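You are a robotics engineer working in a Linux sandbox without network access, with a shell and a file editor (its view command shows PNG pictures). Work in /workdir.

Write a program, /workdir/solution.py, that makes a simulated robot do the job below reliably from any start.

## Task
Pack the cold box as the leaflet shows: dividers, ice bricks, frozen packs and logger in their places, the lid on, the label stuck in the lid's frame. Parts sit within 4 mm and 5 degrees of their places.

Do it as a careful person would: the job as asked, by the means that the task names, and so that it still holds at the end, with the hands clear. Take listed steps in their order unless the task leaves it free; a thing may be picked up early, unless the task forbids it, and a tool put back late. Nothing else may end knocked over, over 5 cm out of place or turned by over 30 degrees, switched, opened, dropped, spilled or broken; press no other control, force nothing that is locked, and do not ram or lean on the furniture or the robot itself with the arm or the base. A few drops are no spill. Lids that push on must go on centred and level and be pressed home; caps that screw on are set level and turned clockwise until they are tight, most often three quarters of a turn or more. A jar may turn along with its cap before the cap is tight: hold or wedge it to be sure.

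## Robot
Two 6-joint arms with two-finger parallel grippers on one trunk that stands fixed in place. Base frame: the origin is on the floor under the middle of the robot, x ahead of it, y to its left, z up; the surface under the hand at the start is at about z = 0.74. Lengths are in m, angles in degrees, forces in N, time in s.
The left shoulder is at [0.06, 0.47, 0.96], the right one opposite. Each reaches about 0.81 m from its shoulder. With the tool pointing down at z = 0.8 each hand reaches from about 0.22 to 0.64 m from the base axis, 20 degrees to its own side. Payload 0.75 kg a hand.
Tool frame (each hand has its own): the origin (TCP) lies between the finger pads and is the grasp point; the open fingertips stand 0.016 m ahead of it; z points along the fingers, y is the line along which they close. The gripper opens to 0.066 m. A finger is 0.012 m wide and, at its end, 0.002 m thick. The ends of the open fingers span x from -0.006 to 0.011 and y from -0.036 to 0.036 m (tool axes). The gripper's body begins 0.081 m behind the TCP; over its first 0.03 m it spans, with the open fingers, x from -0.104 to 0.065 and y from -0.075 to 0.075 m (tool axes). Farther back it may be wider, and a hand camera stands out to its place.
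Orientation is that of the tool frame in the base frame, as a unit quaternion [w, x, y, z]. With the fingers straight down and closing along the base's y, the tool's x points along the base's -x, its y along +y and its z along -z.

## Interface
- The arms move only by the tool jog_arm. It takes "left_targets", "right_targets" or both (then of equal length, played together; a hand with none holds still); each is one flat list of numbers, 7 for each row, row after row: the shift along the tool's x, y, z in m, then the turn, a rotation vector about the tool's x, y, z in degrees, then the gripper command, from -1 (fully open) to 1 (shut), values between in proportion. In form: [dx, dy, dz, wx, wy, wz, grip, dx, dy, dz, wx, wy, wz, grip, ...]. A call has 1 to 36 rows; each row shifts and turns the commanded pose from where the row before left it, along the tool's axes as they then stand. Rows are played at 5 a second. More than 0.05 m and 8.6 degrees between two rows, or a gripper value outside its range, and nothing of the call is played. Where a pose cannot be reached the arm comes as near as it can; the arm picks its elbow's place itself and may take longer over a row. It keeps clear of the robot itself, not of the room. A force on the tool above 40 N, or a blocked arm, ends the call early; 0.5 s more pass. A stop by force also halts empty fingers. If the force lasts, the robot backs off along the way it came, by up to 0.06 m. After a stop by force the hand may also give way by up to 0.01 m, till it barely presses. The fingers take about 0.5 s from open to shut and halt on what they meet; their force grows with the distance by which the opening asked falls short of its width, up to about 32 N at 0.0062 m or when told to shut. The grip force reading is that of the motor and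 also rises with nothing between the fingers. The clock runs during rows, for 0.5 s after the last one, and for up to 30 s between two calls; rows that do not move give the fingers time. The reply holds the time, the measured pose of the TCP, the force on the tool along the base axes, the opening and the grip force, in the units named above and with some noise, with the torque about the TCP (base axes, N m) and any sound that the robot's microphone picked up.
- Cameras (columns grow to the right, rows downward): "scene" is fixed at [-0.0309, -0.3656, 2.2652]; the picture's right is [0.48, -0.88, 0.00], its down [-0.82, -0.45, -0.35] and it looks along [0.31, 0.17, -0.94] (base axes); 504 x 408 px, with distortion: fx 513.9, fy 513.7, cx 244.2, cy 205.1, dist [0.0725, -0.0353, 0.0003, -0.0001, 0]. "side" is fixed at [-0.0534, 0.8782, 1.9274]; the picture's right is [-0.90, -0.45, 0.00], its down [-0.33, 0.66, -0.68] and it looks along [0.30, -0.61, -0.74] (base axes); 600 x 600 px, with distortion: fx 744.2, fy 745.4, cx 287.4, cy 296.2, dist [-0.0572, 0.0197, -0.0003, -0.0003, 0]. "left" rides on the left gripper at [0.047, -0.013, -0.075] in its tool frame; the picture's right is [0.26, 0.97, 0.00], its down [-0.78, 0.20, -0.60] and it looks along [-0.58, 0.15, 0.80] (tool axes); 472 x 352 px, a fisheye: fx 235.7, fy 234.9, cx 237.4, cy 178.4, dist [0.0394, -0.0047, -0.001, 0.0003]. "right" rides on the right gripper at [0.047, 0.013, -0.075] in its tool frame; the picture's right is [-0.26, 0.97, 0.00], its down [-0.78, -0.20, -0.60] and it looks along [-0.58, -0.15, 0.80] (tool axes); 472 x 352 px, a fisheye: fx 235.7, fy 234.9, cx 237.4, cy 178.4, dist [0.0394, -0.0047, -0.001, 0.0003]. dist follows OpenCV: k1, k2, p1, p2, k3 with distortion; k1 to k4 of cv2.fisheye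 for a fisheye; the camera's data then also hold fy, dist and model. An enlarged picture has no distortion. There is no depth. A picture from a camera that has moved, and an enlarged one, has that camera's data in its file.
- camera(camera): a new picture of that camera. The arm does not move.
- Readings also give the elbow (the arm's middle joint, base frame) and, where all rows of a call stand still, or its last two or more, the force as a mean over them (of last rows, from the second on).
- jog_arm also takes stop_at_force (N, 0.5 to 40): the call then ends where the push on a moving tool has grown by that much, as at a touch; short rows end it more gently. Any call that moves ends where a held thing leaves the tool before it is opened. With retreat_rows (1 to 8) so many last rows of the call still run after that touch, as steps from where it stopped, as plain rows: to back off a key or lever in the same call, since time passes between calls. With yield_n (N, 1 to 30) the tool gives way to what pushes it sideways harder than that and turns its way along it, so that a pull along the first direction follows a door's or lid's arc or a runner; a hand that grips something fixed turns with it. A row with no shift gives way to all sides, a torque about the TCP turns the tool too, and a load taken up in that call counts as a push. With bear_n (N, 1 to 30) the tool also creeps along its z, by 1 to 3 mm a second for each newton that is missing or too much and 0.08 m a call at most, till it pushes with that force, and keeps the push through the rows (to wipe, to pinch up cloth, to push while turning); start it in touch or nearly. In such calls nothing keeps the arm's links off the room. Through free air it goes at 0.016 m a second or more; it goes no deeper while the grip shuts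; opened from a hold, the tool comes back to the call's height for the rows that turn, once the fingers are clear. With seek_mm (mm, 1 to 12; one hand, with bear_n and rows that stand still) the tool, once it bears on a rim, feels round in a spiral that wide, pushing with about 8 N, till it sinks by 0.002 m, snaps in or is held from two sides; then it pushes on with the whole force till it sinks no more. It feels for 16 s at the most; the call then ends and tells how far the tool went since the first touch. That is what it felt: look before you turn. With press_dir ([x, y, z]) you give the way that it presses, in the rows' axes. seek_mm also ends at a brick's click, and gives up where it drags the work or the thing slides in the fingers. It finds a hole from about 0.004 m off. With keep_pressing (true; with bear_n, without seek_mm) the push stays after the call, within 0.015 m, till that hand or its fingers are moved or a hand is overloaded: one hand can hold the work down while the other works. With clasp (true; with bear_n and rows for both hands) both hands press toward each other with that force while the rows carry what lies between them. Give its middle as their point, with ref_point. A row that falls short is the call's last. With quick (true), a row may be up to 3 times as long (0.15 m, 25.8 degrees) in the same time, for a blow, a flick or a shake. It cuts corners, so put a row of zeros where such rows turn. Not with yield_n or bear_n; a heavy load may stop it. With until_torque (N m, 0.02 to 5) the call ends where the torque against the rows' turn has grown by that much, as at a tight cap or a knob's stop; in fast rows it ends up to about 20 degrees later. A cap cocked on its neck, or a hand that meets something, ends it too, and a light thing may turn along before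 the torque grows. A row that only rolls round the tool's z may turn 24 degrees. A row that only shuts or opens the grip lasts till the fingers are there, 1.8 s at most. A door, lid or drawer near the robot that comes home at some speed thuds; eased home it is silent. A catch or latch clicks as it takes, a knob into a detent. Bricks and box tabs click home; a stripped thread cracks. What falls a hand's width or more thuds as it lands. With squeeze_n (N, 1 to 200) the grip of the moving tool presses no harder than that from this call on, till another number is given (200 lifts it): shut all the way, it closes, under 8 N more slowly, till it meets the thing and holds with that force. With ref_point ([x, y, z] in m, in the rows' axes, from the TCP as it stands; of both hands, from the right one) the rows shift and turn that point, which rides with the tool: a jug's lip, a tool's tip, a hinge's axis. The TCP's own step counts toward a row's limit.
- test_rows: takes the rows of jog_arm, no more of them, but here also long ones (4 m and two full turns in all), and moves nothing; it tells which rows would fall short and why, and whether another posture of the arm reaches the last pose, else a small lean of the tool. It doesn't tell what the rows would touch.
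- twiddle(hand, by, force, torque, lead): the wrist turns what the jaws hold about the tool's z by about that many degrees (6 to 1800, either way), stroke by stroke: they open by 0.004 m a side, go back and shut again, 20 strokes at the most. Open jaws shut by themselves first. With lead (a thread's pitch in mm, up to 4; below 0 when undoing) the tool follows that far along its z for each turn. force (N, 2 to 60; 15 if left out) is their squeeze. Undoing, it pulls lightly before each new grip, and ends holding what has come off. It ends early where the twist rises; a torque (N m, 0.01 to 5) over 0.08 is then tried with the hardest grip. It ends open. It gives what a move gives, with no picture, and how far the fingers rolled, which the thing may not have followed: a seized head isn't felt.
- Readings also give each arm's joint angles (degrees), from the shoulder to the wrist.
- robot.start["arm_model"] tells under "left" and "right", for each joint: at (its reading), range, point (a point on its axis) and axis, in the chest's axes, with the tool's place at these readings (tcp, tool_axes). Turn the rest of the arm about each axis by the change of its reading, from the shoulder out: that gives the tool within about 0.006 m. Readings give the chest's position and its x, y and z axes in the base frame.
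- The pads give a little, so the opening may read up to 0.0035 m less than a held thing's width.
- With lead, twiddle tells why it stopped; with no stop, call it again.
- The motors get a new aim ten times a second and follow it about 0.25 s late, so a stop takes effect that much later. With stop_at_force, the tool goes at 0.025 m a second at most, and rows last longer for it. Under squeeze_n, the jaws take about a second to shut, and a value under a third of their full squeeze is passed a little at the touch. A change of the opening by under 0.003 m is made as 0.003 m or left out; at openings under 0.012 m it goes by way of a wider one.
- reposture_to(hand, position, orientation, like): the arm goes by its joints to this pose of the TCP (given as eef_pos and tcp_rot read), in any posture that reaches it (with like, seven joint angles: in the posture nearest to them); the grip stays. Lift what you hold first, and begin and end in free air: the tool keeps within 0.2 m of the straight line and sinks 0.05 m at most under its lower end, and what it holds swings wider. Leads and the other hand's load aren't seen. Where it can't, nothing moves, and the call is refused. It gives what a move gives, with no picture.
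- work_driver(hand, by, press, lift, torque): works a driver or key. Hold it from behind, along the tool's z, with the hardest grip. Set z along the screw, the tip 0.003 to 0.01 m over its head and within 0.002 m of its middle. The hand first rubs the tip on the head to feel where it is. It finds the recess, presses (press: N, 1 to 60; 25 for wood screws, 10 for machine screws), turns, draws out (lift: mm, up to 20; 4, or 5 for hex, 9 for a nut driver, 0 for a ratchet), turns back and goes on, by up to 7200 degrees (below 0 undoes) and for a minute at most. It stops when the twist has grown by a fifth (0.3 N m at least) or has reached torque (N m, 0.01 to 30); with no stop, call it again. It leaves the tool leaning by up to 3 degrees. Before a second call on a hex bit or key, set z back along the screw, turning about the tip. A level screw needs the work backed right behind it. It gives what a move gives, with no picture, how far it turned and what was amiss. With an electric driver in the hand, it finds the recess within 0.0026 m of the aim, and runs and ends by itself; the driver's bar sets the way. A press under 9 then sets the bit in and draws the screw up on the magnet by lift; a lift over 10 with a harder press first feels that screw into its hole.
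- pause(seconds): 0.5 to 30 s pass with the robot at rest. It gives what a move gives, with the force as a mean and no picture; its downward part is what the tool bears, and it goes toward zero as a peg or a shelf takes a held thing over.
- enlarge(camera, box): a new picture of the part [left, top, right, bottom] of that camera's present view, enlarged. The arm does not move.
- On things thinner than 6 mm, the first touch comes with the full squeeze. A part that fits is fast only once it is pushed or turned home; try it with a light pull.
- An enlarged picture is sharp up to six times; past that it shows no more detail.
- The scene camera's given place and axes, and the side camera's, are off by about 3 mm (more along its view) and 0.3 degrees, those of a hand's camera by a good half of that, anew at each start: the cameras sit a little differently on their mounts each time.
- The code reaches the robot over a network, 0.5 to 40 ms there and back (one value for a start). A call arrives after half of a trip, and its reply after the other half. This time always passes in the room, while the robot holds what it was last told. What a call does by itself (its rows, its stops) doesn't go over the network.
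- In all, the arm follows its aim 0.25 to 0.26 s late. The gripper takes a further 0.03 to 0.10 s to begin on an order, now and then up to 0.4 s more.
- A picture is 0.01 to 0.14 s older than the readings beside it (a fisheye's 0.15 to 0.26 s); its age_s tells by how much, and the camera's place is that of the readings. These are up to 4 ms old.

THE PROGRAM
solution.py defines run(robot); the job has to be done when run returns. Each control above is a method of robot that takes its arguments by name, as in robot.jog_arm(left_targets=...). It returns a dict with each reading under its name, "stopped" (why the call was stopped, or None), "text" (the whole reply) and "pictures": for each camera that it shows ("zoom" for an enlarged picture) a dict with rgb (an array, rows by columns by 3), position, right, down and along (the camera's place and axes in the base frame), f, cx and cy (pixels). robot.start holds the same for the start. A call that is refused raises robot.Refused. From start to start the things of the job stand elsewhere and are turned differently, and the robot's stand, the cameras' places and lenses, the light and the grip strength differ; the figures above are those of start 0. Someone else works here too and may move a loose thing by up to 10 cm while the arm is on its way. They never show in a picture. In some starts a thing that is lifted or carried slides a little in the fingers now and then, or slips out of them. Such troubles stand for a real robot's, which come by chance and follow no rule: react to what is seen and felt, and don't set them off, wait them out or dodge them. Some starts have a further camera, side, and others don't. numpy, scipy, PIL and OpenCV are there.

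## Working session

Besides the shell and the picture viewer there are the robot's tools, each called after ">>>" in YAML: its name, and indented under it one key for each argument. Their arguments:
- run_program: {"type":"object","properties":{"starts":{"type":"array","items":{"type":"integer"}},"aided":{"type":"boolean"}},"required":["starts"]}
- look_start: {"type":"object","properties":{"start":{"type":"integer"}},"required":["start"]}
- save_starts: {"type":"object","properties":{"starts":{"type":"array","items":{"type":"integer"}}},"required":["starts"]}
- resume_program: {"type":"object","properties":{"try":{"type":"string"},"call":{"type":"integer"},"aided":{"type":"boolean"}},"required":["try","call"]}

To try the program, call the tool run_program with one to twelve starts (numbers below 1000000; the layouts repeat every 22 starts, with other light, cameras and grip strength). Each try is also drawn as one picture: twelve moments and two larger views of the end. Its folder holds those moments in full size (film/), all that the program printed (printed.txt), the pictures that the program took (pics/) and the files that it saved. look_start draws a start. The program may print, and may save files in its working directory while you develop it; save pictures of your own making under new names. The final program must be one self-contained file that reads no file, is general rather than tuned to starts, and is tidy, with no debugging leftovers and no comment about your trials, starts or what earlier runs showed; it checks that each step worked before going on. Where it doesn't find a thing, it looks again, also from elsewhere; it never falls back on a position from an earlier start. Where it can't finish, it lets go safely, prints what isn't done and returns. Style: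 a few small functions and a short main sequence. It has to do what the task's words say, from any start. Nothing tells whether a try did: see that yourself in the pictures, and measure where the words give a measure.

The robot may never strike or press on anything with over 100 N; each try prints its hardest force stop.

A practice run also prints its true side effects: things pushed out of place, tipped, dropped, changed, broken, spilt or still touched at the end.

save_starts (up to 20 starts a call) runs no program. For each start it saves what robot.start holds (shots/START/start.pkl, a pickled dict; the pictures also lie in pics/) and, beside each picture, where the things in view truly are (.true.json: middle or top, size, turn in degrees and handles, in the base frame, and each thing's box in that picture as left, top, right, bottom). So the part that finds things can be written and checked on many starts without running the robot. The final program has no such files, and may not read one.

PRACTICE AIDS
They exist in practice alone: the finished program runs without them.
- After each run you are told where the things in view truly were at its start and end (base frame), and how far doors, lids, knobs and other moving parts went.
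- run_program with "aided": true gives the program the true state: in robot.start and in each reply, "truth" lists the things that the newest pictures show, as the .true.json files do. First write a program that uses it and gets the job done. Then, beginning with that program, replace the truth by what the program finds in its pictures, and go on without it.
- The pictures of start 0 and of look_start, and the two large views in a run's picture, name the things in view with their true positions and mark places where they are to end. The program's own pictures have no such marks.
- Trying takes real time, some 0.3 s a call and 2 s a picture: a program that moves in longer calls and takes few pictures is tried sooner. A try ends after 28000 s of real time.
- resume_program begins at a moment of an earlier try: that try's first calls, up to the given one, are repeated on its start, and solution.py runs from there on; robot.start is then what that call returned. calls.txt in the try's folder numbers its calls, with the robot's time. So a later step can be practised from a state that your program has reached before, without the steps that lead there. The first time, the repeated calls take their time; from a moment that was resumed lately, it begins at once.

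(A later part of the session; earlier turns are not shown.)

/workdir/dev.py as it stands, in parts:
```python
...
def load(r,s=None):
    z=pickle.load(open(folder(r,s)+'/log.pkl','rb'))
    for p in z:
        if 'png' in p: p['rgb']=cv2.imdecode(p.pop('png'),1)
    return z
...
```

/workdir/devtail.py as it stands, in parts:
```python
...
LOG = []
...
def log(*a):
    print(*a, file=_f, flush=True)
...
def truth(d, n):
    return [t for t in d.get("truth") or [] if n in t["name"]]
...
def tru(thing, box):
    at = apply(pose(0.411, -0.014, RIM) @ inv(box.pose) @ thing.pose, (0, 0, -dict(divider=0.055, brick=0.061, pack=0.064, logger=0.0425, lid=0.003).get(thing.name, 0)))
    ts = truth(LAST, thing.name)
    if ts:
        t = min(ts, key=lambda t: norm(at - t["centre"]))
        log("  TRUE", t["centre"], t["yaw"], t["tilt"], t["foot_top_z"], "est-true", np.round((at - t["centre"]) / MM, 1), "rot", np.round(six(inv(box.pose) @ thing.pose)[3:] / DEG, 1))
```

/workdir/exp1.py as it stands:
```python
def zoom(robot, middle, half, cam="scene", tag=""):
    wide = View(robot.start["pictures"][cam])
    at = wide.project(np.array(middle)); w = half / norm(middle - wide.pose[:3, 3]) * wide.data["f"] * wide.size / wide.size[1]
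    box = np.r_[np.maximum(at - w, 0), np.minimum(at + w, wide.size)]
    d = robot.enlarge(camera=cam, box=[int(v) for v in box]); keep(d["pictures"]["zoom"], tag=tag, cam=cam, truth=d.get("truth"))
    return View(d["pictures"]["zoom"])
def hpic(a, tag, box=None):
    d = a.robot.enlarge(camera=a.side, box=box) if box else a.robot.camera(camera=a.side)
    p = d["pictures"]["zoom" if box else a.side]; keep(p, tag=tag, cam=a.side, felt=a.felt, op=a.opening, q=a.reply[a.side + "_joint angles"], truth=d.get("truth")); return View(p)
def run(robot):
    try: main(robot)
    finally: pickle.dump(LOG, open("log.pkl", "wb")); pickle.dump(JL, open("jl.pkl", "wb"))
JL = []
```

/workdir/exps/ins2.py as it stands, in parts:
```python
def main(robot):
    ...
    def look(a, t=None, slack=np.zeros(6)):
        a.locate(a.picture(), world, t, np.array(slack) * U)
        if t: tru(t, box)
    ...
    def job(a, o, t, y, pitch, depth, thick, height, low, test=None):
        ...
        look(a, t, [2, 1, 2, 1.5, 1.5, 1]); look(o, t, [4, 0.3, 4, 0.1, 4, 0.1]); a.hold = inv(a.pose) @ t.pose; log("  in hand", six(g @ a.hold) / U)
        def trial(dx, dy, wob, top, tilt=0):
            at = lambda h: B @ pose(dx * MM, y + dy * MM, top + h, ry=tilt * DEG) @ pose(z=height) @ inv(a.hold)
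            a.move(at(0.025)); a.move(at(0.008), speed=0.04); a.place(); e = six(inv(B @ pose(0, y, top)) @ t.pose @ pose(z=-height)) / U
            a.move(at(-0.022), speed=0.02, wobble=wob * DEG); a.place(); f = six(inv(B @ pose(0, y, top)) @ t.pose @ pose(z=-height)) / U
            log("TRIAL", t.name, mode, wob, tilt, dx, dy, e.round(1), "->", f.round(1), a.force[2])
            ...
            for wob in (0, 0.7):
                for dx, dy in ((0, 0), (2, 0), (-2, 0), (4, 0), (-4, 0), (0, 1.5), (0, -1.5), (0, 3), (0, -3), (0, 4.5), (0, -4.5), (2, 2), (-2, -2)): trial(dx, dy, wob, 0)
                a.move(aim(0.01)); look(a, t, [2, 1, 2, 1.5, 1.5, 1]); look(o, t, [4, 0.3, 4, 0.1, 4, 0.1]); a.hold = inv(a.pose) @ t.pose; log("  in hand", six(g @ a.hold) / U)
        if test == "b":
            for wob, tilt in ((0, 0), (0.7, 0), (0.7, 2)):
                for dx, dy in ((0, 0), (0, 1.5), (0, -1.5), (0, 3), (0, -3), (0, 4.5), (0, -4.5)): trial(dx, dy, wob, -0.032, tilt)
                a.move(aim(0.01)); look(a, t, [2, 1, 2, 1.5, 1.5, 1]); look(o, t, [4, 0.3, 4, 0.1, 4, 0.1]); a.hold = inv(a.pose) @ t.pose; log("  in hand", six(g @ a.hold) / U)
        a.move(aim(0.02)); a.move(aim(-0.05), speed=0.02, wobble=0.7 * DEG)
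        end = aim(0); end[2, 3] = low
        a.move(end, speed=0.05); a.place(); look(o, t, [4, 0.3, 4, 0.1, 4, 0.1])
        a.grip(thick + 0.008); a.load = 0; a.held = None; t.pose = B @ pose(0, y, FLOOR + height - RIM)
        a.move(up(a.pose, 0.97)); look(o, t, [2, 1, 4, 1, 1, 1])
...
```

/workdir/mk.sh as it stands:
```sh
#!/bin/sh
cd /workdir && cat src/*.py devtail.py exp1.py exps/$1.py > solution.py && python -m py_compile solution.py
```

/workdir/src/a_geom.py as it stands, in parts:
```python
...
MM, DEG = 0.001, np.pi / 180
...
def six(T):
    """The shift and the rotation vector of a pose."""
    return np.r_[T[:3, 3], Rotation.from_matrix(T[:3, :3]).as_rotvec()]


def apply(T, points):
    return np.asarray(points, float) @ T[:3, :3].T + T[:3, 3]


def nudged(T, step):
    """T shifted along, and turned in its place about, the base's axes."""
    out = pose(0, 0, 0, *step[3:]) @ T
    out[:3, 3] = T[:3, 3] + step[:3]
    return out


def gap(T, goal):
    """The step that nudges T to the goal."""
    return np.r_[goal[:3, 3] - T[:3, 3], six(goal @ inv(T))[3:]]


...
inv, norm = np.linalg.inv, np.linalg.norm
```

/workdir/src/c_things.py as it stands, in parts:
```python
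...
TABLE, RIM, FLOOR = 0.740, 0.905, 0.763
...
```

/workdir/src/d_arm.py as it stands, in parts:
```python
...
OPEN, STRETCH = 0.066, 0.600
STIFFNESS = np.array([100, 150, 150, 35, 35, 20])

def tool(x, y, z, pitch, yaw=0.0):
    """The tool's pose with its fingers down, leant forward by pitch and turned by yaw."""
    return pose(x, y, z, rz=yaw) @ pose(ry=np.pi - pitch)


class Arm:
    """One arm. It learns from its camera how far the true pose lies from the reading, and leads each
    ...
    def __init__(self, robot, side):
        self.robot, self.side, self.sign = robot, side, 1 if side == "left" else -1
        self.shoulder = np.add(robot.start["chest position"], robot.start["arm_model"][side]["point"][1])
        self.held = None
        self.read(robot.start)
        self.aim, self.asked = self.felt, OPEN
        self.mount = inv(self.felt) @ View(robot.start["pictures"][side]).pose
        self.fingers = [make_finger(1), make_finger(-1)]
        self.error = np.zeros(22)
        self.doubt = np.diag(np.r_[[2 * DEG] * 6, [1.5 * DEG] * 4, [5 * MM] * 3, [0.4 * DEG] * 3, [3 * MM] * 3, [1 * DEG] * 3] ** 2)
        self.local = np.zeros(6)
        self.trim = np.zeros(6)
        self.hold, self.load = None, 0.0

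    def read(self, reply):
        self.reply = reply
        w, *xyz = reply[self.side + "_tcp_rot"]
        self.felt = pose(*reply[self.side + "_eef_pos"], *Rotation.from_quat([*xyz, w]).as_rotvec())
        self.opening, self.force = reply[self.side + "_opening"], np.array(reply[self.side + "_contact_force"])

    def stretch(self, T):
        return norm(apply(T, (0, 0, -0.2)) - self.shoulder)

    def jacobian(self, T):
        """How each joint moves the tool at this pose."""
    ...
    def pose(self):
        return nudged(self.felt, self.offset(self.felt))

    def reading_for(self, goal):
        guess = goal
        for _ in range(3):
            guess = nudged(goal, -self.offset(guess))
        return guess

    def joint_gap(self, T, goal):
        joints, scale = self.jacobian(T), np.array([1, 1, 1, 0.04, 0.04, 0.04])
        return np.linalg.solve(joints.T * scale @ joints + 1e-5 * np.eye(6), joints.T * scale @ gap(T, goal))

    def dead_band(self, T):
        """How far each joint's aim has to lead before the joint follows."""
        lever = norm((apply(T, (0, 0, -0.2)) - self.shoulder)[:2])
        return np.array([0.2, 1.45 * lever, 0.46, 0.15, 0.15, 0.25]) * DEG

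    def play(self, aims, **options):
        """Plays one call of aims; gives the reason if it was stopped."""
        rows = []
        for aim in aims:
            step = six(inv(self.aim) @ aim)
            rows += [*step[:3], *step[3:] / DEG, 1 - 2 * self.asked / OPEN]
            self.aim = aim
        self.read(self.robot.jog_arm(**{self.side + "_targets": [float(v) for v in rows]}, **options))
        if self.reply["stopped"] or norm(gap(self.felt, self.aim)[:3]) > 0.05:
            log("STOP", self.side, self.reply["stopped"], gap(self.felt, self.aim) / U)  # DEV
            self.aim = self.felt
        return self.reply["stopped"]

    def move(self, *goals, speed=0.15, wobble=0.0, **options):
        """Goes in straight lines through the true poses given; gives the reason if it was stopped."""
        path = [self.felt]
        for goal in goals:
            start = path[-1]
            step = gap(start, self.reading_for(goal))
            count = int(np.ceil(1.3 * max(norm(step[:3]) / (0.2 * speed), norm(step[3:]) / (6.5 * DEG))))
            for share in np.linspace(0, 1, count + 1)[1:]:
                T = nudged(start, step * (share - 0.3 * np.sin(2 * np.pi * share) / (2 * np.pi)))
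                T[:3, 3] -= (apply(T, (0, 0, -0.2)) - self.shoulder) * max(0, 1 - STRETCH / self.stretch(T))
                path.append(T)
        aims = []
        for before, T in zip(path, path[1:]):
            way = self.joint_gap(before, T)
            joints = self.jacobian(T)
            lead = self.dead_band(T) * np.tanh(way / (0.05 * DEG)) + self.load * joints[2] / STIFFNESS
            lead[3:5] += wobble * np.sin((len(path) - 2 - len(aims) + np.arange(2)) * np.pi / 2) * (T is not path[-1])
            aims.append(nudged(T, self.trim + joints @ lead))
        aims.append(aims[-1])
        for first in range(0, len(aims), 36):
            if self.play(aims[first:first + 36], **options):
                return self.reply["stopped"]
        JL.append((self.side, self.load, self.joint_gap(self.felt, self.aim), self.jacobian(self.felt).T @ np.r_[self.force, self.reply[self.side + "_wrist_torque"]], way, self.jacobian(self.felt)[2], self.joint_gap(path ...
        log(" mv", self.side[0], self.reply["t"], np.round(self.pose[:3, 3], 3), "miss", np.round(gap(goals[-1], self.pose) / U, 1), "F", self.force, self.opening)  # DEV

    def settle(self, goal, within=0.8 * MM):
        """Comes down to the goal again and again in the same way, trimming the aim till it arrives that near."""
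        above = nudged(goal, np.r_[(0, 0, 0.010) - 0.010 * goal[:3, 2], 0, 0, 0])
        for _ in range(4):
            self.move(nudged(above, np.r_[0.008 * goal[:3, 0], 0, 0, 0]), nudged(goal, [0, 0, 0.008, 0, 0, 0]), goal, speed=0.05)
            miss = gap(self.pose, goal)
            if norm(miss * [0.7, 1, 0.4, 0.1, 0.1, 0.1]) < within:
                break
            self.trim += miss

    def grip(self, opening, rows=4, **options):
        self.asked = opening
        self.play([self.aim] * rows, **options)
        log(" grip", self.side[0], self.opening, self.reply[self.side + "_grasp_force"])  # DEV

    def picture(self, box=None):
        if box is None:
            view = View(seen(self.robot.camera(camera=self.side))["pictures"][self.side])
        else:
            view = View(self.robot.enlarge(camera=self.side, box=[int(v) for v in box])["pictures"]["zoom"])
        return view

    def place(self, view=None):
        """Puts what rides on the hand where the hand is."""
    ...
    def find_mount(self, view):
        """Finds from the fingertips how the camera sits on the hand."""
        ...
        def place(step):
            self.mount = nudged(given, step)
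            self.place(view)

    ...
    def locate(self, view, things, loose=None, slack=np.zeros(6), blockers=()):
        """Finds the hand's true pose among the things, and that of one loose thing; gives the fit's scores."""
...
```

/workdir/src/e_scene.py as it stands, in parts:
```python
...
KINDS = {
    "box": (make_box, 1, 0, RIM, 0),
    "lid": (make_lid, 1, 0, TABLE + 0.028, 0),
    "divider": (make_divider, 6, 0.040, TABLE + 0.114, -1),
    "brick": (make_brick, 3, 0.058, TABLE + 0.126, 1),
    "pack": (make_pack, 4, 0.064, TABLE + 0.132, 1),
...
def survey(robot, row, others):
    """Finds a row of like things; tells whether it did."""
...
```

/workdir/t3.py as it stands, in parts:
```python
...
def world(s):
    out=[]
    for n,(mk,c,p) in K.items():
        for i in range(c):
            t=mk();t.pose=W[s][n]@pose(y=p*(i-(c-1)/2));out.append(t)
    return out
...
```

```bash
cd /workdir && python - <<'E'
import re
s=open('src/d_arm.py').read()
s=s.replace("STIFFNESS = np.array([100, 150, 150, 35, 35, 20])","STIFFNESS = np.array([45, 250, 220, 75, 37, 10])")
s=s.replace("        self.trim = np.zeros(6)\n","        self.free_moves = 6\n")
a=s.index("    def play("); b=s.index("    def grip(")
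s=s[:a]+'''    def play(self, aims, **options):
        """Sends the aims as rows; gives the reason if the arm was stopped."""
        rows = []
        for aim in aims:
            way = gap(self.aim, aim)
            parts = 1 + int(max(norm(way[:3]) / 0.048, norm(way[3:]) / (8.3 * DEG)))
            for _ in range(parts):
                before, self.aim = self.aim, nudged(self.aim, way / parts)
                step = six(inv(before) @ self.aim)
                rows.append([*step[:3], *step[3:] / DEG, 1 - 2 * self.asked / OPEN])
        for first in range(0, len(rows), 36):
            self.read(self.robot.jog_arm(**{self.side + "_targets": np.ravel(rows[first:first + 36]).tolist()}, **options))
            if self.reply["stopped"] or norm(gap(self.felt, self.aim)[:3]) > 0.05:
                log("STOP", self.side, self.reply["stopped"], gap(self.felt, self.aim) / U)  # DEV
                self.aim, self.free_moves = self.felt, 0
                return self.reply["stopped"] or "fell short"

    def move(self, *goals, speed=0.15, wobble=0.0, free=True, **options):
        """Goes in straight lines through the true poses given, circling by the wobble; gives the reason if it was stopped."""
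        path = [self.felt]
        for goal in goals:
            start = path[-1]
            step = gap(start, self.reading_for(goal))
            count = int(np.ceil(1.3 * max(norm(step[:3]) / (0.2 * speed), norm(step[3:]) / (6.5 * DEG))))
            for share in np.linspace(0, 1, count + 1)[1:]:
                T = nudged(start, step * (share - 0.3 * np.sin(2 * np.pi * share) / (2 * np.pi) * (not wobble)))
                T[:3, 3] -= (apply(T, (0, 0, -0.2)) - self.shoulder) * max(0, 1 - STRETCH / self.stretch(T))
                path.append(T)
        aims = []
        for before, T in zip(path, path[1:]):
            way = self.joint_gap(before, T)
            joints = self.jacobian(T)
            lead = self.dead_band(T) * np.tanh(8 * way / (norm(way) + 1e-9)) + self.load * joints[2] / STIFFNESS
            if wobble:
                left = len(path) - 2 - len(aims)
                swing = np.array([1.8, 3.3]) * wobble * min(1, left / 6) + self.dead_band(T)[[0, 4]]
                lead[[0, 4]] = 1.25 * swing * np.sin(left * np.pi / 3 + np.array([0, np.pi / 2])) + (self.load * joints[2] / STIFFNESS)[[0, 4]]
            aims.append(nudged(T, joints @ lead))
        stopped = self.play(aims + aims[-1:], **options)
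        if free and not stopped and self.stretch(path[-1]) < STRETCH - 0.005:
            self.free_moves = min(self.free_moves + 1, 8)
            self.aim = nudged(self.aim, gap(path[-1], self.felt) / self.free_moves)
        JL.append((self.side, self.load, self.joint_gap(self.felt, self.aim), free, way, self.jacobian(self.felt)[2], self.joint_gap(path[-1], self.felt), len(path), speed, gap(path[-1], self.felt), self.felt))  # DEV
        log(" mv", self.side[0], self.reply["t"], np.round(self.pose[:3, 3], 3), "miss", np.round(gap(goals[-1], self.pose) / U, 1), "F", self.force, self.opening)  # DEV
        return stopped

'''+s[b:]
open('src/d_arm.py','w').write(s)
s=open('exps/ins2.py').read()
a=s.index("        def trial("); b=s.index("        end = aim(0)")
s=s[:a]+'''        def relook():
            a.move(aim(0.01)); look(a, t, [2, 1, 2, 1.5, 1.5, 1]); look(o, t, [4, 0.3, 4, 0.1, 4, 0.1]); a.hold = inv(a.pose) @ t.pose; log("  in hand", six(g @ a.hold) / U)
        def trial(dx, dy, wob, top):
            at = lambda h: B @ pose(dx * MM, y + dy * MM, top + h) @ pose(z=height) @ inv(a.hold)
            a.move(at(0.02)); a.move(at(0.003), speed=0.04); a.place(); e = six(inv(B @ pose(0, y, top)) @ t.pose @ pose(z=-height)) / U
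            a.move(at(-0.017), speed=0.0038, wobble=wob * MM, free=False); a.place(); f = six(inv(B @ pose(0, y, top)) @ t.pose @ pose(z=-height)) / U
            log("TRIAL", t.name, wob, dx, dy, e.round(1), "->", f.round(1), a.force[2])
        if test == "d":
            for wob in (4, 2.5):
                for dx, dy in ((0, 0), (-2, -1.5), (2, 0), (-4, 0), (0, 1.5), (0, -3), (2, 2), (4, 0), (0, 3)): trial(dx, dy, wob, 0)
                relook()
        if test == "b":
            for wob in (3, 0):
                for dx, dy in ((0, 0), (0, 2), (0, -2), (0, 4), (0, -4), (0, 6), (0, -6)): trial(dx, dy, wob, -0.032)
                relook()
        a.move(aim(0.02)); a.move(aim(0.003), speed=0.04); a.move(aim(-0.017), speed=0.0038, wobble=3 * MM, free=False)
        if gap(aim(-0.017), a.pose)[2] > 0.006: log("JAM"); return 1 / 0
        a.move(aim(-0.05), speed=0.01, wobble=3 * MM, free=False)
'''+s[b:].replace("speed=0.05)","speed=0.05, free=False)")
open('exps/ins3.py','w').write(s)
E
./mk.sh ins3
```

```text
(no output)
```

>>> run_program:
  starts: [3,9]
  aided: true

```text
start 3: the program ran to its end; ended at 910 s after 361 calls; force stops 0; side effects: none; picture: runs/013_start3/film.png
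truly, at the start (base frame, m): card divider middle [0.399, -0.268, 0.799], turned -106.0 degrees; card divider middle [0.389, -0.306, 0.799], turned -106.0 degrees; card divider middle [0.378, -0.345, 0.799], turned -106.0 degrees; card divider middle [0.367, -0.383, 0.799], turned -106.0 degrees; card divider middle [0.356, -0.422, 0.799], turned -106.0 degrees; card divider middle [0.346, -0.46, 0.799], turned -106.0 degrees; ice brick middle [0.615, 0.317, 0.805], turned -62.0 degrees; ice brick middle [0.642, 0.265, 0.805], turned -62.0 degrees; ice brick middle [0.669, 0.214, 0.805], turned -62.0 degrees; frozen portion pack middle [0.433, 0.425, 0.808], turned -102.0 degrees; frozen portion pack middle [0.416, 0.363, 0.808], turned -102.0 degrees; frozen portion pack middle [0.4, 0.302, 0.808], turned -102.0 degrees; frozen portion pack middle [0.383, 0.24, 0.808], turned -102.0 degrees; temperature logger middle [0.524, -0.225, 0.782], turned -100.0 degrees; cold box lid middle [0.651, -0.015, 0.765], turned -90.0 degrees; shipping label middle [0.563, -0.373, 0.815], turned -89.0 degrees
truly, at the end (base frame, m): card divider middle [0.413, -0.049, 0.818], turned -90.0 degrees; card divider middle [0.413, -0.011, 0.818], turned -90.0 degrees; card divider middle [0.411, 0.018, 0.818], turned -90.0 degrees; card divider middle [0.367, -0.383, 0.799], turned -106.0 degrees; card divider middle [0.356, -0.422, 0.799], turned -106.0 degrees; card divider middle [0.346, -0.46, 0.799], turned -106.0 degrees; ice brick middle [0.615, 0.317, 0.805], turned -62.0 degrees; ice brick middle [0.642, 0.265, 0.805], turned -62.0 degrees; ice brick middle [0.413, 0.002, 0.824], turned -90.0 degrees; frozen portion pack middle [0.433, 0.424, 0.808], turned -102.0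 degrees; frozen portion pack middle [0.416, 0.362, 0.808], turned -102.0 degrees; frozen portion pack middle [0.4, 0.3, 0.808], turned -102.0 degrees; frozen portion pack middle [0.41, -0.028, 0.827], turned -88.0 degrees; temperature logger middle [0.524, -0.225, 0.782], turned -100.0 degrees; cold box lid middle [0.651, -0.015, 0.765], turned -90.0 degrees; shipping label middle [0.563, -0.373, 0.815], turned -89.0 degrees

start 9: the program ran to its end; ended at 913 s after 360 calls; force stops 0; side effects: none; picture: runs/013_start9/film.png
truly, at the start (base frame, m): card divider middle [0.364, -0.231, 0.799], turned -94.0 degrees; card divider middle [0.361, -0.27, 0.799], turned -94.0 degrees; card divider middle [0.358, -0.31, 0.799], turned -94.0 degrees; card divider middle [0.355, -0.35, 0.799], turned -94.0 degrees; card divider middle [0.353, -0.39, 0.799], turned -94.0 degrees; card divider middle [0.35, -0.43, 0.799], turned -94.0 degrees; ice brick middle [0.608, 0.327, 0.805], turned -105.0 degrees; ice brick middle [0.593, 0.271, 0.805], turned -105.0 degrees; ice brick middle [0.579, 0.214, 0.805], turned -105.0 degrees; frozen portion pack middle [0.354, 0.426, 0.808], turned -80.0 degrees; frozen portion pack middle [0.362, 0.362, 0.808], turned -80.0 degrees; frozen portion pack middle [0.369, 0.299, 0.808], turned -80.0 degrees; frozen portion pack middle [0.376, 0.235, 0.808], turned -80.0 degrees; temperature logger middle [0.544, -0.303, 0.782], turned -92.0 degrees; cold box lid middle [0.651, -0.015, 0.765], turned -90.0 degrees; shipping label middle [0.554, -0.413, 0.815], turned -125.0 degrees
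truly, at the end (base frame, m): card divider middle [0.412, -0.049, 0.818], turned -90.0 degrees; card divider middle [0.41, -0.01, 0.818], turned -90.0 degrees; card divider middle [0.411, 0.019, 0.818], turned -90.0 degrees; card divider middle [0.355, -0.35, 0.799], turned -94.0 degrees; card divider middle [0.353, -0.39, 0.799], turned -94.0 degrees; card divider middle [0.35, -0.43, 0.799], turned -94.0 degrees; ice brick middle [0.608, 0.327, 0.805], turned -105.0 degrees; ice brick middle [0.593, 0.271, 0.805], turned -105.0 degrees; ice brick middle [0.408, 0.006, 0.824], turned -90.0 degrees; frozen portion pack middle [0.354, 0.425, 0.808], turned -80.0 degrees; frozen portion pack middle [0.362, 0.361, 0.808], turned -80.0 degrees; frozen portion pack middle [0.369, 0.298, 0.808], turned -80.0 degrees; frozen portion pack middle [0.408, -0.027, 0.827], turned 88.0 degrees; temperature logger middle [0.544, -0.303, 0.782], turned -92.0 degrees; cold box lid middle [0.651, -0.015, 0.765], turned -90.0 degrees; shipping label middle [0.554, -0.413, 0.815], turned -125.0 degrees
```

```bash
cd /workdir; for s in 3 9; do grep -E "TRIAL|in hand|##" runs/013_start$s/log.txt | sed -E 's/\[ +/[/g; s/ +/ /g; s/ \]/]/g; s/-0\.([] ])/0\1/g; s/([0-9])\.([] ])/\1\2/g; s/TRIAL [a-z]+//; s/ [^ ]+ [^ ]+ [^ ]+\] ->/] ->/' ; done
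```

```text
## divider -0.035
 in hand [0.799 -0.876 0.771 -0.29 -0.143 0.136]
 in hand [-0.426 -0.213 -2.179 -0.36 -0.157 -0.155]
 4 0 0 [0.3 -0.2 4.5] -> [-2.1 -2.3 -23.2 -0.7 0.4 -0.2] 0.9
 4 -2 -1.5 [-1.5 -2.5 2.3] -> [-2.4 -2.6 -19 -0.4 0 -0.2] 3.2
 4 2 0 [-0.3 1.6 3.1] -> [2.1 -1.6 -19.5 -0.4 0.1 -0.3] 4.8
 4 -4 0 [-2.8 -0.2 2.8] -> [-2.5 -1.1 -17.4 -0.3 -0.2 0] 4.0
 4 0 1.5 [-0.9 3.2 4.1] -> [-0.4 0.1 -19.8 -0.5 0.1 -0.1] 2.0
 4 0 -3 [-0.9 -1.4 3.6] -> [0.5 -2.4 -18.7 -0.1 0.1 -0.1] 1.4
 4 2 2 [3.6 3.2 3.8] -> [3.4 7.7 -6.3 0.8 -1.2 0.6] 12.2
 4 4 0 [4.5 0.8 2.1] -> [3 -0.3 -19.7 -0.3 0.1 0] 1.0
 4 0 3 [2.7 2.4 3.1] -> [1.3 0.1 -17.7 -0.5 0 -0.3] 1.8
 in hand [-0.574 -0.357 -0.83 -0.19 0.584 -0.028]
 2.5 0 0 [0.4 0.8 4.8] -> [0.8 -1.1 -21.1 -0.4 0 0.1] 2.2
 2.5 -2 -1.5 [0.6 -2.7 4.3] -> [-2.3 -2.3 -21.1 -0.4 -0.1 0.1] 2.8
 2.5 2 0 [1.1 1.9 1.2] -> [1.2 -0.3 -17.2 -0.1 -0.1 -0.3] 3.6
 2.5 -4 0 [-3.2 1.1 4.5] -> [-3.5 -1.3 -20.6 -0.4 -0.1 0.1] 2.6
 2.5 0 1.5 [-1.2 2.4 2] -> [0.6 -1 -19.5 -0.4 -0.1 -0.1] 0.2
 2.5 0 -3 [-1.2 -1.5 3.9] -> [0.9 -3.8 -18.4 -0.2 -0.1 -0.2] -0.9
 2.5 2 2 [2.9 2.1 5.6] -> [3.7 3.8 -8.2 0.1 -1.2 0.2] 7.4
 2.5 4 0 [4.1 0.7 2.9] -> [3.3 3.3 -8.4 0.2 -1 0.7] 9.0
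 2.5 0 3 [2 2.4 6.8] -> [3.6 4.2 -8.7 0.4 -1.1 0] 8.3
 in hand [-0.858 -0.242 -0.183 -0.565 -0.368 -0.576]
## divider 0.003
 in hand [-2.166 -1.286 -0.698 -0.839 0.011 0.285]
 in hand [-3.249 -0.156 -2.647 -0.33 -0.128 -0.248]
## divider 0.033
 in hand [-1.554 -1.907 -0.675 -0.492 0.052 -0.068]
 in hand [-2.139 -0.027 -1.275 -0.309 0.836 -0.448]
 4 0 0 [0.4 -1.6 -1.2] -> [0.3 -0.9 -18.4 -0.1 -0.2 -0.1] 2.6
 4 -2 -1.5 [-1.1 -2.3 0.7] -> [-2.1 -2.1 -17.8 -0.2 -0.2 -0.1] -0.2
 4 2 0 [0.8 0.6 3.5] -> [1.9 -1 -20 -0.4 -0.1 -0.1] 2.7
 4 -4 0 [-3.2 -0.7 3.2] -> [-2.8 -1.3 -20.3 -0.2 -0.1 -0.3] 4.2
 4 0 1.5 [-1.3 3 4.8] -> [1.3 0.3 -19.9 -0.4 -0.2 -0.1] 3.5
 4 0 -3 [-0.9 -0.8 4.2] -> [0 -2.4 -17.8 0 0 -0.1] -1.7
 4 2 2 [3.6 2.7 4.3] -> [2.2 0 -21.1 -0.5 0.1 -0.3] 2.7
 4 4 0 [3.2 0.7 1] -> [2.2 0.4 -16.5 -0.1 -0.1 -0.1] 2.9
 4 0 3 [2.7 0.6 1.1] -> [1.4 1.5 -18.1 -0.1 -0.2 -0.3] 0.1
 in hand [-1.157 0.501 0.807 -0.381 1.73 -0.735]
 2.5 0 0 [2.3 0.4 5.1] -> [1.5 -0.9 -19.2 -0.1 -0.1 -0.3] 2.0
 2.5 -2 -1.5 [0.6 -2.4 2.3] -> [-0.8 -1.9 -19.6 -0.1 -0.3 -0.1] 2.3
 2.5 2 0 [1 2.1 2.9] -> [1.4 -1.1 -20.1 -0.3 0.1 -0.3] 0.6
 2.5 -4 0 [-2.4 -0.1 3.5] -> [-2.8 -1.2 -19.8 -0.1 -0.1 -0.3] -0.1
 2.5 0 1.5 [-0.9 3.6 4.6] -> [0.4 -0.5 -20.7 -0.5 0.1 -0.3] -1.3
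 2.5 0 -3 [-1.4 -2.4 1.1] -> [0.3 -2.4 -20 0 0 -0.2] 2.5
 2.5 2 2 [2.9 2.2 3.3] -> [-1.4 2 -17.3 -0.5 -0.2 0.3] 3.6
 2.5 4 0 [3.8 0.7 2.1] -> [2.1 2.7 -9.4 0 -0.9 0.4] 4.2
 2.5 0 3 [0.1 3.8 5.8] -> [-1.2 5.7 -11.4 0 -0.9 0.3] 6.5
 in hand [-3.395 1.155 0.82 -1.091 -5.837 -0.663]
## brick 0.018
 in hand [1.16 1.4 5.913 -0.165 -0.73 -0.013]
 in hand [2.717 -0.444 5.903 1.661 -0.346 0.477]
 3 0 0 [0.2 -0.1 2] -> [-0.1 2.9 -18.7 0.6 -0.1 0.3] -1.1
 3 0 2 [-0.2 0.6 2.5] -> [1 3.5 -18.4 0.3 -0.3 0.4] 0.1
 3 0 -2 [2.1 -1.7 5.1] -> [6.7 -6 0.6 -0.9 -2.1 -0.3] 10.0
 3 0 4 [-0.7 2.1 2.9] -> [2.4 5.6 -16.9 -0.1 -0.2 0.3] 0.4
 3 0 -4 [2 -2.6 5] -> [6.7 -6.5 0.6 -0.8 -1.9 -0.2] 7.6
 3 0 6 [-0.7 4.3 8.3] -> [1.3 5.9 -16.4 -0.4 -0.2 0.3] 0.1
 3 0 -6 [1.3 -5.4 1.8] -> [7.2 -10.2 0.5 -1.1 -2 -0.1] 10.6
 in hand [3.111 -0.359 5.948 1.348 1.421 0.632]
 0 0 0 [1.5 0.2 4.8] -> [1.2 0.4 -16.5 -0.3 0 0.3] 0.0
 0 0 2 [0.5 2.3 5.6] -> [0.5 1 -15.5 -0.1 0 0.3] -0.4
 0 0 -2 [1.5 -2.6 6.9] -> [6.3 -6.1 0.5 -0.9 -1.8 -0.2] 11.6
 0 0 4 [-1.4 2.3 4.5] -> [-1.1 1.8 -14.5 -0.5 -0.2 -0.4] 0.9
 0 0 -4 [1.3 -3.6 6] -> [4.9 -6.6 0.6 -0.7 -1.4 -0.3] 8.2
 0 0 6 [-1.2 4.2 7.1] -> [0.7 3.2 -12.6 -0.7 -0.3 0.1] 1.6
 0 0 -6 [1.4 -5.8 4.1] -> [5.2 -10.1 0.5 -1 -1.5 -0.6] 10.6
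 in hand [3.717 -0.283 6.443 1.36 2.778 0.713]
## pack -0.016
 in hand [-2.493 -0.032 -3.471 0.606 0.474 -0.471]
 in hand [-2.499 0.025 -3.302 0.006 0.365 -0.024]
 3 0 0 [1.3 -0.3 3.3] -> [0.5 1.3 -17.5 0.4 -0.1 0.2] 0.4
 3 0 2 [-1.2 1.5 -1.3] -> [-0.9 2.7 -22 0.3 0.2 0.2] -0.8
 3 0 -2 [1.1 -2.1 3.9] -> [-0.8 -1 -20.1 0.3 0.1 0.3] -1.8
 3 0 4 [-1.5 2.9 -0.3] -> [-0.6 3.3 -18 -0.1 -0.1 0.3] -1.0
 3 0 -4 [1.7 -3.2 5.1] -> [0.6 -1.2 -16.9 0.3 0 0.2] -0.4
 3 0 6 [-0.7 5.2 0.4] -> [-0.6 4 -14.9 -0.3 -0.1 0.1] 1.6
 3 0 -6 [0.6 -4.9 3.6] -> [-0.3 -0.8 -21.5 1 0.3 0.7] -3.5
 in hand [-2.327 -0.058 -3.343 0 -0.029 0.053]
 0 0 0 [-1.5 -1.2 -2.3] -> [0.4 -0.5 -15.9 0 0 0.1] 1.3
 0 0 2 [-1.6 2 -0.5] -> [-0.6 0.2 -17.5 -0.3 -0.1 -0.1] 0.9
 0 0 -2 [0.7 -2.3 4.1] -> [0.6 -2.6 -15.8 -0.2 0 -0.1] 1.0
 0 0 4 [-2.4 2.7 -1.9] -> [-0.5 0.5 -14 -0.6 -0.1 -0.1] 0.4
 0 0 -4 [1.1 -2.1 3.9] -> [1.5 -2.4 -15.5 -0.1 -0.2 0.1] -1.1
 0 0 6 [-0.7 4.6 1.9] -> [5.2 1.7 1 -1.1 -1.9 -0.7] 11.9
 0 0 -6 [1.9 -4.2 1.6] -> [1.7 -2.6 -16.9 0.1 -0.3 0.4] 0.7
 in hand [-2.582 -0.082 -3.968 0.002 -0.256 0.076]
## divider -0.035
 in hand [0.378 -1.678 -1.972 -0.389 0.022 -0.315]
 in hand [-0.472 -0.265 -3.613 -0.339 -0.351 -0.058]
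 4 0 0 [1.4 0.4 5.1] -> [-0.2 -2.2 -19.9 -0.7 0.2 -0.1] 0.3
 4 -2 -1.5 [-2 -1.8 0.2] -> [-2.4 -1.4 -17.3 -0.2 0 0.1] 3.0
 4 2 0 [-0.4 2.7 2.5] -> [2.2 -0.3 -18.9 -0.3 0.2 -0.2] 4.4
 4 -4 0 [-3.4 -0.4 -0.7] -> [3.5 -0.8 -9.9 0.2 -1 -0.4] 5.8
 4 0 1.5 [0.1 2.8 4.5] -> [3.4 6.4 -7 0.6 -1.3 0.5] 9.6
 4 0 -3 [-1.5 -0.5 1.2] -> [2.9 -2.4 -13.4 0.3 -0.5 -0.1] 5.0
 4 2 2 [3.1 2 3.3] -> [3.8 -1.2 -17.7 -0.4 -0.1 -0.2] 1.9
 4 4 0 [3.3 0.2 2.4] -> [7.6 -0.4 -14.2 0.3 -0.6 -0.1] 8.4
 4 0 3 [-0.4 2.5 0.2] -> [3.8 4 -10.9 0.6 -0.7 -0.1] 6.5
 in hand [0.949 -0.698 -2.909 0.069 6.924 -0.44]
 2.5 0 0 [0.1 0.9 6.2] -> [0.9 -0.5 -16.3 0 -0.1 0] 2.1
 2.5 -2 -1.5 [-0.3 -0.9 5.8] -> [-1.4 -1.1 -15.4 0.4 -0.1 -0.1] 3.1
 2.5 2 0 [-0.2 0.7 4.6] -> [1.8 -0.4 -17.2 0.2 -0.1 0.1] 2.4
 2.5 -4 0 [-2.3 -1.1 4.6] -> [-1.4 -1.5 -15.1 0.2 -0.3 -0.2] 2.9
 2.5 0 1.5 [-0.3 2.2 5.9] -> [1.3 -0.9 -16.2 0 -0.1 -0.3] 1.0
 2.5 0 -3 [-0.9 -1.7 5.4] -> [4.1 -1.6 -8 0.6 -1.1 0.1] 9.3
 2.5 2 2 [3.4 1.7 4.2] -> [1.4 0.9 -17.9 -0.1 0.1 -0.1] 1.5
 2.5 4 0 [3.2 2.3 6.9] -> [4.6 2 -11.9 0.3 -0.7 0.3] 8.6
 2.5 0 3 [2.7 2 3.5] -> [0.5 2.1 -16.6 0 0 0] 2.6
 in hand [0.112 -0.408 -2.992 0.027 4.845 -0.439]
## divider 0.003
 in hand [-1.155 -1.889 -2.783 -0.946 0.19 0.011]
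 in hand [-1.034 -0.294 -2.46 -0.294 0.239 -0.203]
## divider 0.033
 in hand [-1.196 -1.98 -1.439 -0.813 0.227 0.226]
 in hand [1.977 0.332 -0.552 -0.658 0.275 -0.026]
 4 0 0 [1 -0.1 1.8] -> [0.8 -1.9 -17 -0.3 -0.1 -0.2] 2.2
 4 -2 -1.5 [-0.2 -3.9 -1.9] -> [-1 -2.8 -18.2 -0.1 -0.1 -0.4] 2.1
 4 2 0 [0.7 1.5 3.3] -> [3 -1 -21.2 -0.3 0.1 -0.1] 3.8
 4 -4 0 [-1.6 -0.9 2.4] -> [-0.2 -1.3 -16.3 0.1 -0.4 -0.3] 3.9
 4 0 1.5 [-0.9 3.5 2.6] -> [1 0.3 -21.5 -0.3 -0.1 -0.1] 3.3
 4 0 -3 [-0.4 -3.1 -2.5] -> [0.6 -3.4 -18.5 0 -0.1 -0.2] 0.7
 4 2 2 [2.7 3 3.8] -> [3.6 -0.6 -22.6 -0.5 0.1 -0.4] 2.4
 4 4 0 [2.9 1 1.5] -> [4.2 -1.4 -19 -0.1 0.1 -0.3] 0.3
 4 0 3 [2.4 2.8 3.1] -> [2.3 1.5 -17.8 -0.1 -0.3 -0.3] 4.1
 in hand [2.384 0.758 -1.86 -0.672 1.255 -0.393]
 2.5 0 0 [0.2 1.2 2.5] -> [1.2 -0.2 -19.2 -0.1 -0.1 -0.1] 3.7
 2.5 -2 -1.5 [-0.5 -1.9 1.3] -> [0 -2.2 -15.6 0 -0.3 -0.3] 1.2
 2.5 2 0 [-0.7 2.4 2.7] -> [2.4 -1.7 -19.2 -0.3 0 -0.3] 0.8
 2.5 -4 0 [-2.3 0.4 4.1] -> [-0.5 -2.4 -16.2 -0.1 -0.3 -0.5] 1.3
 2.5 0 1.5 [-1.2 3.1 2.3] -> [0.5 0.1 -17.6 -0.3 0 -0.2] 2.6
 2.5 0 -3 [-1.2 -0.3 4.6] -> [0.2 -2.3 -17.1 0.4 -0.1 -0.2] 1.3
 2.5 2 2 [2.3 2.5 4.4] -> [5.3 3.4 -6.3 0.5 -1.2 0.1] 6.5
 2.5 4 0 [2.8 1.4 1.9] -> [4.7 -0.5 -18.5 0.2 0.1 -0.1] 3.2
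 2.5 0 3 [2.4 3 5.9] -> [5.2 5.3 -6.3 0.7 -1.3 0.1] 8.9
 in hand [2.319 0.225 -2.267 0.328 1.846 -0.763]
## brick 0.018
 in hand [0.252 2.748 2.748 0.115 -0.19 0.079]
 in hand [-0.066 0 0.826 0.362 0.05 0.168]
 3 0 0 [0.4 0.1 2.8] -> [0 2.1 -19.7 0.4 -0.2 0.3] -0.2
 3 0 2 [-2.2 1.5 2.7] -> [0.7 3.2 -19.1 0.4 -0.2 0.2] -0.5
 3 0 -2 [0.9 -1.6 -1.3] -> [0.6 0.3 -17.5 0.5 -0.2 0.1] -0.9
 3 0 4 [-1.5 2.7 3.7] -> [0.4 3.2 -17.6 -0.3 -0.2 0.1] 0.8
 3 0 -4 [1.6 -3.3 3.1] -> [6.8 -9.4 1.6 -1 -2 -0.6] 9.3
 3 0 6 [0.3 4.8 5.2] -> [-0.6 3.5 -16.9 -0.5 -0.2 0.3] -1.2
 3 0 -6 [1.1 -7.3 3.9] -> [6.6 -12.3 1.5 -1.1 -2 -0.4] 10.1
 in hand [0.51 0.314 4.057 0.088 2.19 0.036]
 0 0 0 [2 0.4 2.4] -> [1.8 -0.6 -16.2 -0.1 -0.2 0.3] 0.3
 0 0 2 [1.5 0.3 6.5] -> [-0.2 0.5 -16.6 -0.2 0.1 0] 0.7
 0 0 -2 [0.5 -2.5 2.7] -> [0.7 -2.2 -16.4 0 0.1 -0.1] 1.4
 0 0 4 [-0.6 1.7 6] -> [7.6 -0.5 2.8 -1 -2.1 -0.6] 11.6
 0 0 -4 [1.9 -1.5 3.6] -> [1.8 -1.4 -16.4 0.2 -0.1 0.2] 0.3
 0 0 6 [-0.7 2.4 6.4] -> [-0.6 1.7 -11.7 -1.1 -0.4 -0.4] 2.0
 0 0 -6 [2.2 -2.4 3.5] -> [7.9 -6.5 2.8 -0.6 -2.3 -0.4] 13.4
 in hand [0.926 0.421 0.954 0.396 4.159 -0.179]
## pack -0.016
 in hand [-1.243 -1.164 -2.673 0.601 0.051 -0.223]
 in hand [-1.258 0.007 -2.463 0.003 0.031 -0.015]
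 3 0 0 [0.7 1.4 1.3] -> [0.2 0.4 -16.1 -0.1 -0.1 0] 1.5
 3 0 2 [-1.1 1.9 -3.4] -> [-0.8 1.4 -16.4 -0.1 0 0.1] 0.5
 3 0 -2 [0.4 -1.9 4] -> [-1 1.9 -22.1 0.6 0.2 0.1] -2.9
 3 0 4 [-1.1 4.4 1.3] -> [-1.8 2.7 -15.6 -0.4 -0.1 0.1] -0.1
 3 0 -4 [0 -3.1 3.4] -> [-0.4 -1.4 -19.7 0.5 0.1 0.1] -0.2
 3 0 6 [-3 1.9 3.4] -> [-2.5 2.9 -16 -0.4 -0.1 0.1] 1.1
 3 0 -6 [0.4 -5.7 3.5] -> [1.3 -2.7 -16.6 0.3 0 0.4] 0.5
 in hand [-1.036 0.002 -2.869 0.005 -0.177 -0.002]
 0 0 0 [-1.4 0.4 -0.2] -> [-0.8 -1.3 -14 -0.2 -0.1 -0.3] 2.0
 0 0 2 [-2.7 -0.5 4.8] -> [-1.8 -0.3 -15.2 -0.6 0.1 -0.4] 0.7
 0 0 -2 [1 -0.5 5.1] -> [0.5 0.1 -17.1 0.2 0 -0.1] 1.1
 0 0 4 [-3.5 0.9 1.8] -> [-2.6 0.7 -13.4 -0.7 0.1 -0.4] 2.4
 0 0 -4 [0.7 -2.1 1.8] -> [0.6 -1.6 -17.1 0.2 0.2 -0.3] 1.3
 0 0 6 [-4.1 1.8 1.6] -> [-2.8 2.3 -13.6 -0.8 0 -0.2] 2.0
 0 0 -6 [1.2 -3.9 2.4] -> [1 -2.3 -17 0.4 0.2 0.3] 0.6
 in hand [-1.047 0.013 -3.215 0 -0.361 -0.02]
```

```bash
cd /workdir && cat >> exp1.py <<'E'
class G: pass
def setup(robot, state=None):
    g = G(); g.robot = robot
    if state:
        state = pickle.loads(__import__("base64").b64decode(state))
        robot.start = state["start"]
    g.L, g.R = Arm(robot, "left"), Arm(robot, "right")
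    g.rows = {n: [mk() for _ in range(c)] for n, (mk, c, *_) in KINDS.items()}
    g.world = sum(g.rows.values(), []); g.box = g.world[0]
    if state:
        for t, p in zip(g.world, state["poses"]): t.pose = p
        for a, d in zip((g.L, g.R), state["arms"]):
            a.__dict__.update(d); a.held = None if d["held"] is None else g.world[d["held"]]
        return g
    for a in (g.L, g.R): a.move(tool(0.15, 0.17 * a.sign, 1.03, 40 * DEG))
    done = []
    for n, row in g.rows.items():
        if n != "pack": survey(robot, row, done)
        done += row
    B = g.box.pose
    for t, q in zip(g.rows["pack"], truth(robot.start, "pack")[::-1]):
        t.pose = B @ inv(pose(0.411, -0.014, RIM)) @ pose(*q["centre"][:2], 0.872, rz=(q["yaw"] + 90) * DEG)
    for a in (g.L, g.R):
        a.move(B @ tool(-0.06, 0.06 * a.sign, 0.07, 10 * DEG)); v = a.picture(); a.find_mount(v); a.locate(v, g.world)
        watch(g, a); look(g, a)
    return g
def save(g, name):
    st = dict(g.robot.start); st["pictures"] = {k: dict(p, rgb=np.zeros_like(p["rgb"])) for k, p in st["pictures"].items()}
    arms = [dict({k: v for k, v in a.__dict__.items() if k not in ("robot", "fingers")}, held=g.world.index(a.held) if a.held else None) for a in (g.L, g.R)]
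    pickle.dump(dict(start=st, poses=[t.pose for t in g.world], arms=arms), open(name + ".pkl", "wb")); log("SAVE", name, max(g.L.reply["t"], g.R.reply["t"]))
def look(g, a, t=None, slack=np.zeros(6)):
    a.locate(a.picture(), g.world, t, np.array(slack) * U)
    if t: tru(t, g.box)
def up(T, z=1.04):
    T = T.copy(); T[2, 3] = max(T[2, 3], z); return T
def watch(g, a):
    a.asked = OPEN; a.move(up(a.pose), g.box.pose @ tool(0, 0.25 * a.sign, 0.17, 50 * DEG, -90 * a.sign * DEG))
def shots(g, at, half, tag):
    for cam in ("scene", "side"):
        if cam in g.robot.start["pictures"]: zoom(g.robot, np.array(at), half, cam, tag); log("  pic", len(LOG) - 1)
    for t in LOG[-1]["truth"] or []:
        if "lid" in t["name"] or "label" in t["name"]: log("  T", {k: v for k, v in t.items() if k != "box"})
E
cat > exps/lid1.py <<'E'
def main(robot):
    g = setup(robot); L, R, B = g.L, g.R, g.box.pose
    lid = g.rows["lid"][0]; step("lid")
    x = min(0, 0.628 - apply(lid.pose, (0, -0.085, 0))[0]); p = 31 * DEG
    gr = tool(x, -0.085, 0.022, p)
    pre = lid.pose @ pose(x=-0.01, z=0.05) @ gr
    R.move(up(pose(x=-0.04) @ pre, 0.98), pre); look(g, R, lid, [2, 2, 1, 0.1, 0.1, 1]); shots(g, (0.6, -0.1, 0.85), 0.15, "pre")
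    R.asked = 0.046; R.move(lid.pose @ gr, speed=0.05); look(g, R, lid, [2, 2, 1, 0.1, 0.1, 1]); shots(g, (0.6, -0.1, 0.85), 0.15, "at")
    R.grip(0); R.held, R.hold = lid, inv(R.pose) @ lid.pose
    log("force", robot.pause(seconds=1)["right_contact_force"])
    R.move(pose(x=-0.005, z=0.05) @ R.pose, speed=0.04); look(g, R, lid, [2, 2, 4, 4, 4, 1]); shots(g, (0.62, 0, 0.82), 0.2, "lift")
    R.move(nudged(R.pose, [-0.01, -0.02, 0.16, 0, -10 * DEG, 0]), speed=0.08); look(g, R, lid, [2, 2, 4, 4, 4, 1]); shots(g, (0.6, 0, 0.95), 0.2, "high")
    aim = lambda h: B @ pose(z=0.028 + h) @ inv(R.hold)
    R.move(aim(0.06), aim(0.2)); look(g, R, lid, [2, 2, 4, 3, 3, 1]); look(g, L, lid, [2, 2, 4, 2, 2, 1]); hpic(L, "plug", [100, 60, 372, 262])
    R.move(aim(0.015)); look(g, R, lid, [2, 2, 4, 3, 3, 1]); look(g, L, lid, [2, 2, 4, 2, 2, 1]); R.hold = inv(R.pose) @ lid.pose; log("in hand", six(gr @ R.hold) / U)
    R.move(aim(0.02)); R.move(aim(0.006), speed=0.04); look(g, R, lid, [1, 1, 1, 1, 1, 1]); look(g, L, lid, [2, 2, 2, 1, 1, 1]); R.hold = inv(R.pose) @ lid.pose; shots(g, (0.41, 0, 0.92), 0.2, "hover")
    R.move(aim(-0.012), speed=0.004, wobble=3 * MM, free=False); look(g, R, lid, [1, 1, 3, 2, 2, 1]); look(g, L, lid, [2, 2, 2, 1, 1, 1]); shots(g, (0.41, 0, 0.92), 0.2, "down")
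    R.grip(0.046); R.held = None; R.move(up(R.pose, 1.0)); look(g, R, lid, [1, 1, 3, 2, 2, 1]); look(g, L, lid, [2, 2, 2, 1, 1, 1]); shots(g, (0.41, 0, 0.92), 0.2, "free")
    save(g, "s1")
    R.asked = 0; R.move(B @ tool(0, 0, 0.07, 20 * DEG), B @ tool(0, 0, 0.045, 20 * DEG))
    for z in (0.035, 0.025, 0.015, 0.005, -0.005):
        R.move(B @ tool(0, 0, z, 20 * DEG), free=False); shots(g, (0.41, 0, 0.92), 0.2, "press"); log(R.reply["text"][-150:])
    R.move(up(R.pose, 1.0)); shots(g, (0.41, 0, 0.92), 0.2, "end")
    save(g, "s2")
E
./mk.sh lid1; for s in $(seq 0 21); do python - $s <<'E'
import sys,json,os
s=sys.argv[1];T=json.load(open(f'shots/{s}/pics/000_scene.true.json'))['things']
print(s,os.path.exists(f'shots/{s}/pics/000_side.png'),[(t['name'][-6:],t['centre'][:2],t['yaw']) for t in T if t['name'][-3:] in('lid','bel','ger')])
E
done
```

```text
0 True [('logger', [0.597, -0.278], -83.0), ('ox lid', [0.655, -0.019], -86.0), (' label', [0.566, -0.388], -84.0)]
1 True [('logger', [0.571, -0.296], -87.0), ('ox lid', [0.663, 0.037], -86.0), (' label', [0.595, -0.41], -89.0)]
2 True [('logger', [0.604, -0.217], -58.0), ('ox lid', [0.651, -0.015], -90.0), (' label', [0.585, -0.422], -103.0)]
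3 True [('logger', [0.524, -0.225], -100.0), ('ox lid', [0.651, -0.015], -90.0), (' label', [0.563, -0.373], -89.0)]
4 True [('logger', [0.636, -0.233], -98.0), ('ox lid', [0.64, -0.004], -90.0), (' label', [0.59, -0.413], -113.0)]
5 True [('logger', [0.597, -0.172], -88.0), ('ox lid', [0.647, 0.022], -88.0), (' label', [0.565, -0.451], -101.0)]
6 True [('logger', [0.58, -0.217], -63.0), ('ox lid', [0.64, -0.02], -90.0), (' label', [0.615, -0.375], -77.0)]
7 True [('logger', [0.644, -0.225], -99.0), ('ox lid', [0.649, -0.015], -90.0), (' label', [0.586, -0.361], -98.0)]
8 True [('logger', [0.56, -0.255], -74.0), ('ox lid', [0.646, -0.022], -92.0), (' label', [0.586, -0.419], -96.0)]
9 True [('logger', [0.544, -0.303], -92.0), ('ox lid', [0.651, -0.015], -90.0), (' label', [0.554, -0.413], -125.0)]
10 True [('logger', [0.619, -0.218], -88.0), ('ox lid', [0.651, -0.015], -90.0), (' label', [0.594, -0.379], -121.0)]
11 True [('logger', [0.572, -0.238], -81.0), ('ox lid', [0.658, 0.025], -90.0), (' label', [0.584, -0.407], -76.0)]
12 True [('logger', [0.516, -0.309], -85.0), ('ox lid', [0.651, -0.015], -90.0), (' label', [0.56, -0.428], -89.0)]
13 True [('logger', [0.571, -0.231], -78.0), ('ox lid', [0.656, 0.02], -91.0), (' label', [0.611, -0.358], -81.0)]
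14 True [('logger', [0.538, -0.288], -108.0), ('ox lid', [0.651, -0.015], -90.0), (' label', [0.561, -0.426], -71.0)]
15 True [('logger', [0.514, -0.223], -62.0), ('ox lid', [0.651, -0.015], -90.0), (' label', [0.578, -0.376], -96.0)]
16 True [('logger', [0.588, -0.211], -96.0), ('ox lid', [0.646, -0.012], -90.0), (' label', [0.548, -0.395], -87.0)]
17 True [('logger', [0.592, -0.231], -71.0), ('ox lid', [0.651, -0.015], -90.0), (' label', [0.612, -0.392], -87.0)]
18 True [('logger', [0.603, -0.202], -65.0), ('ox lid', [0.645, 0.019], -92.0), (' label', [0.549, -0.344], -100.0)]
19 True [('logger', [0.577, -0.209], -81.0), ('ox lid', [0.651, -0.015], -90.0), (' label', [0.572, -0.371], -83.0)]
20 True [('logger', [0.631, -0.229], -62.0), ('ox lid', [0.65, -0.02], -93.0), (' label', [0.606, -0.446], -55.0)]
21 True [('logger', [0.555, -0.31], -100.0), ('ox lid', [0.651, -0.015], -90.0), (' label', [0.599, -0.43], -84.0)]
```

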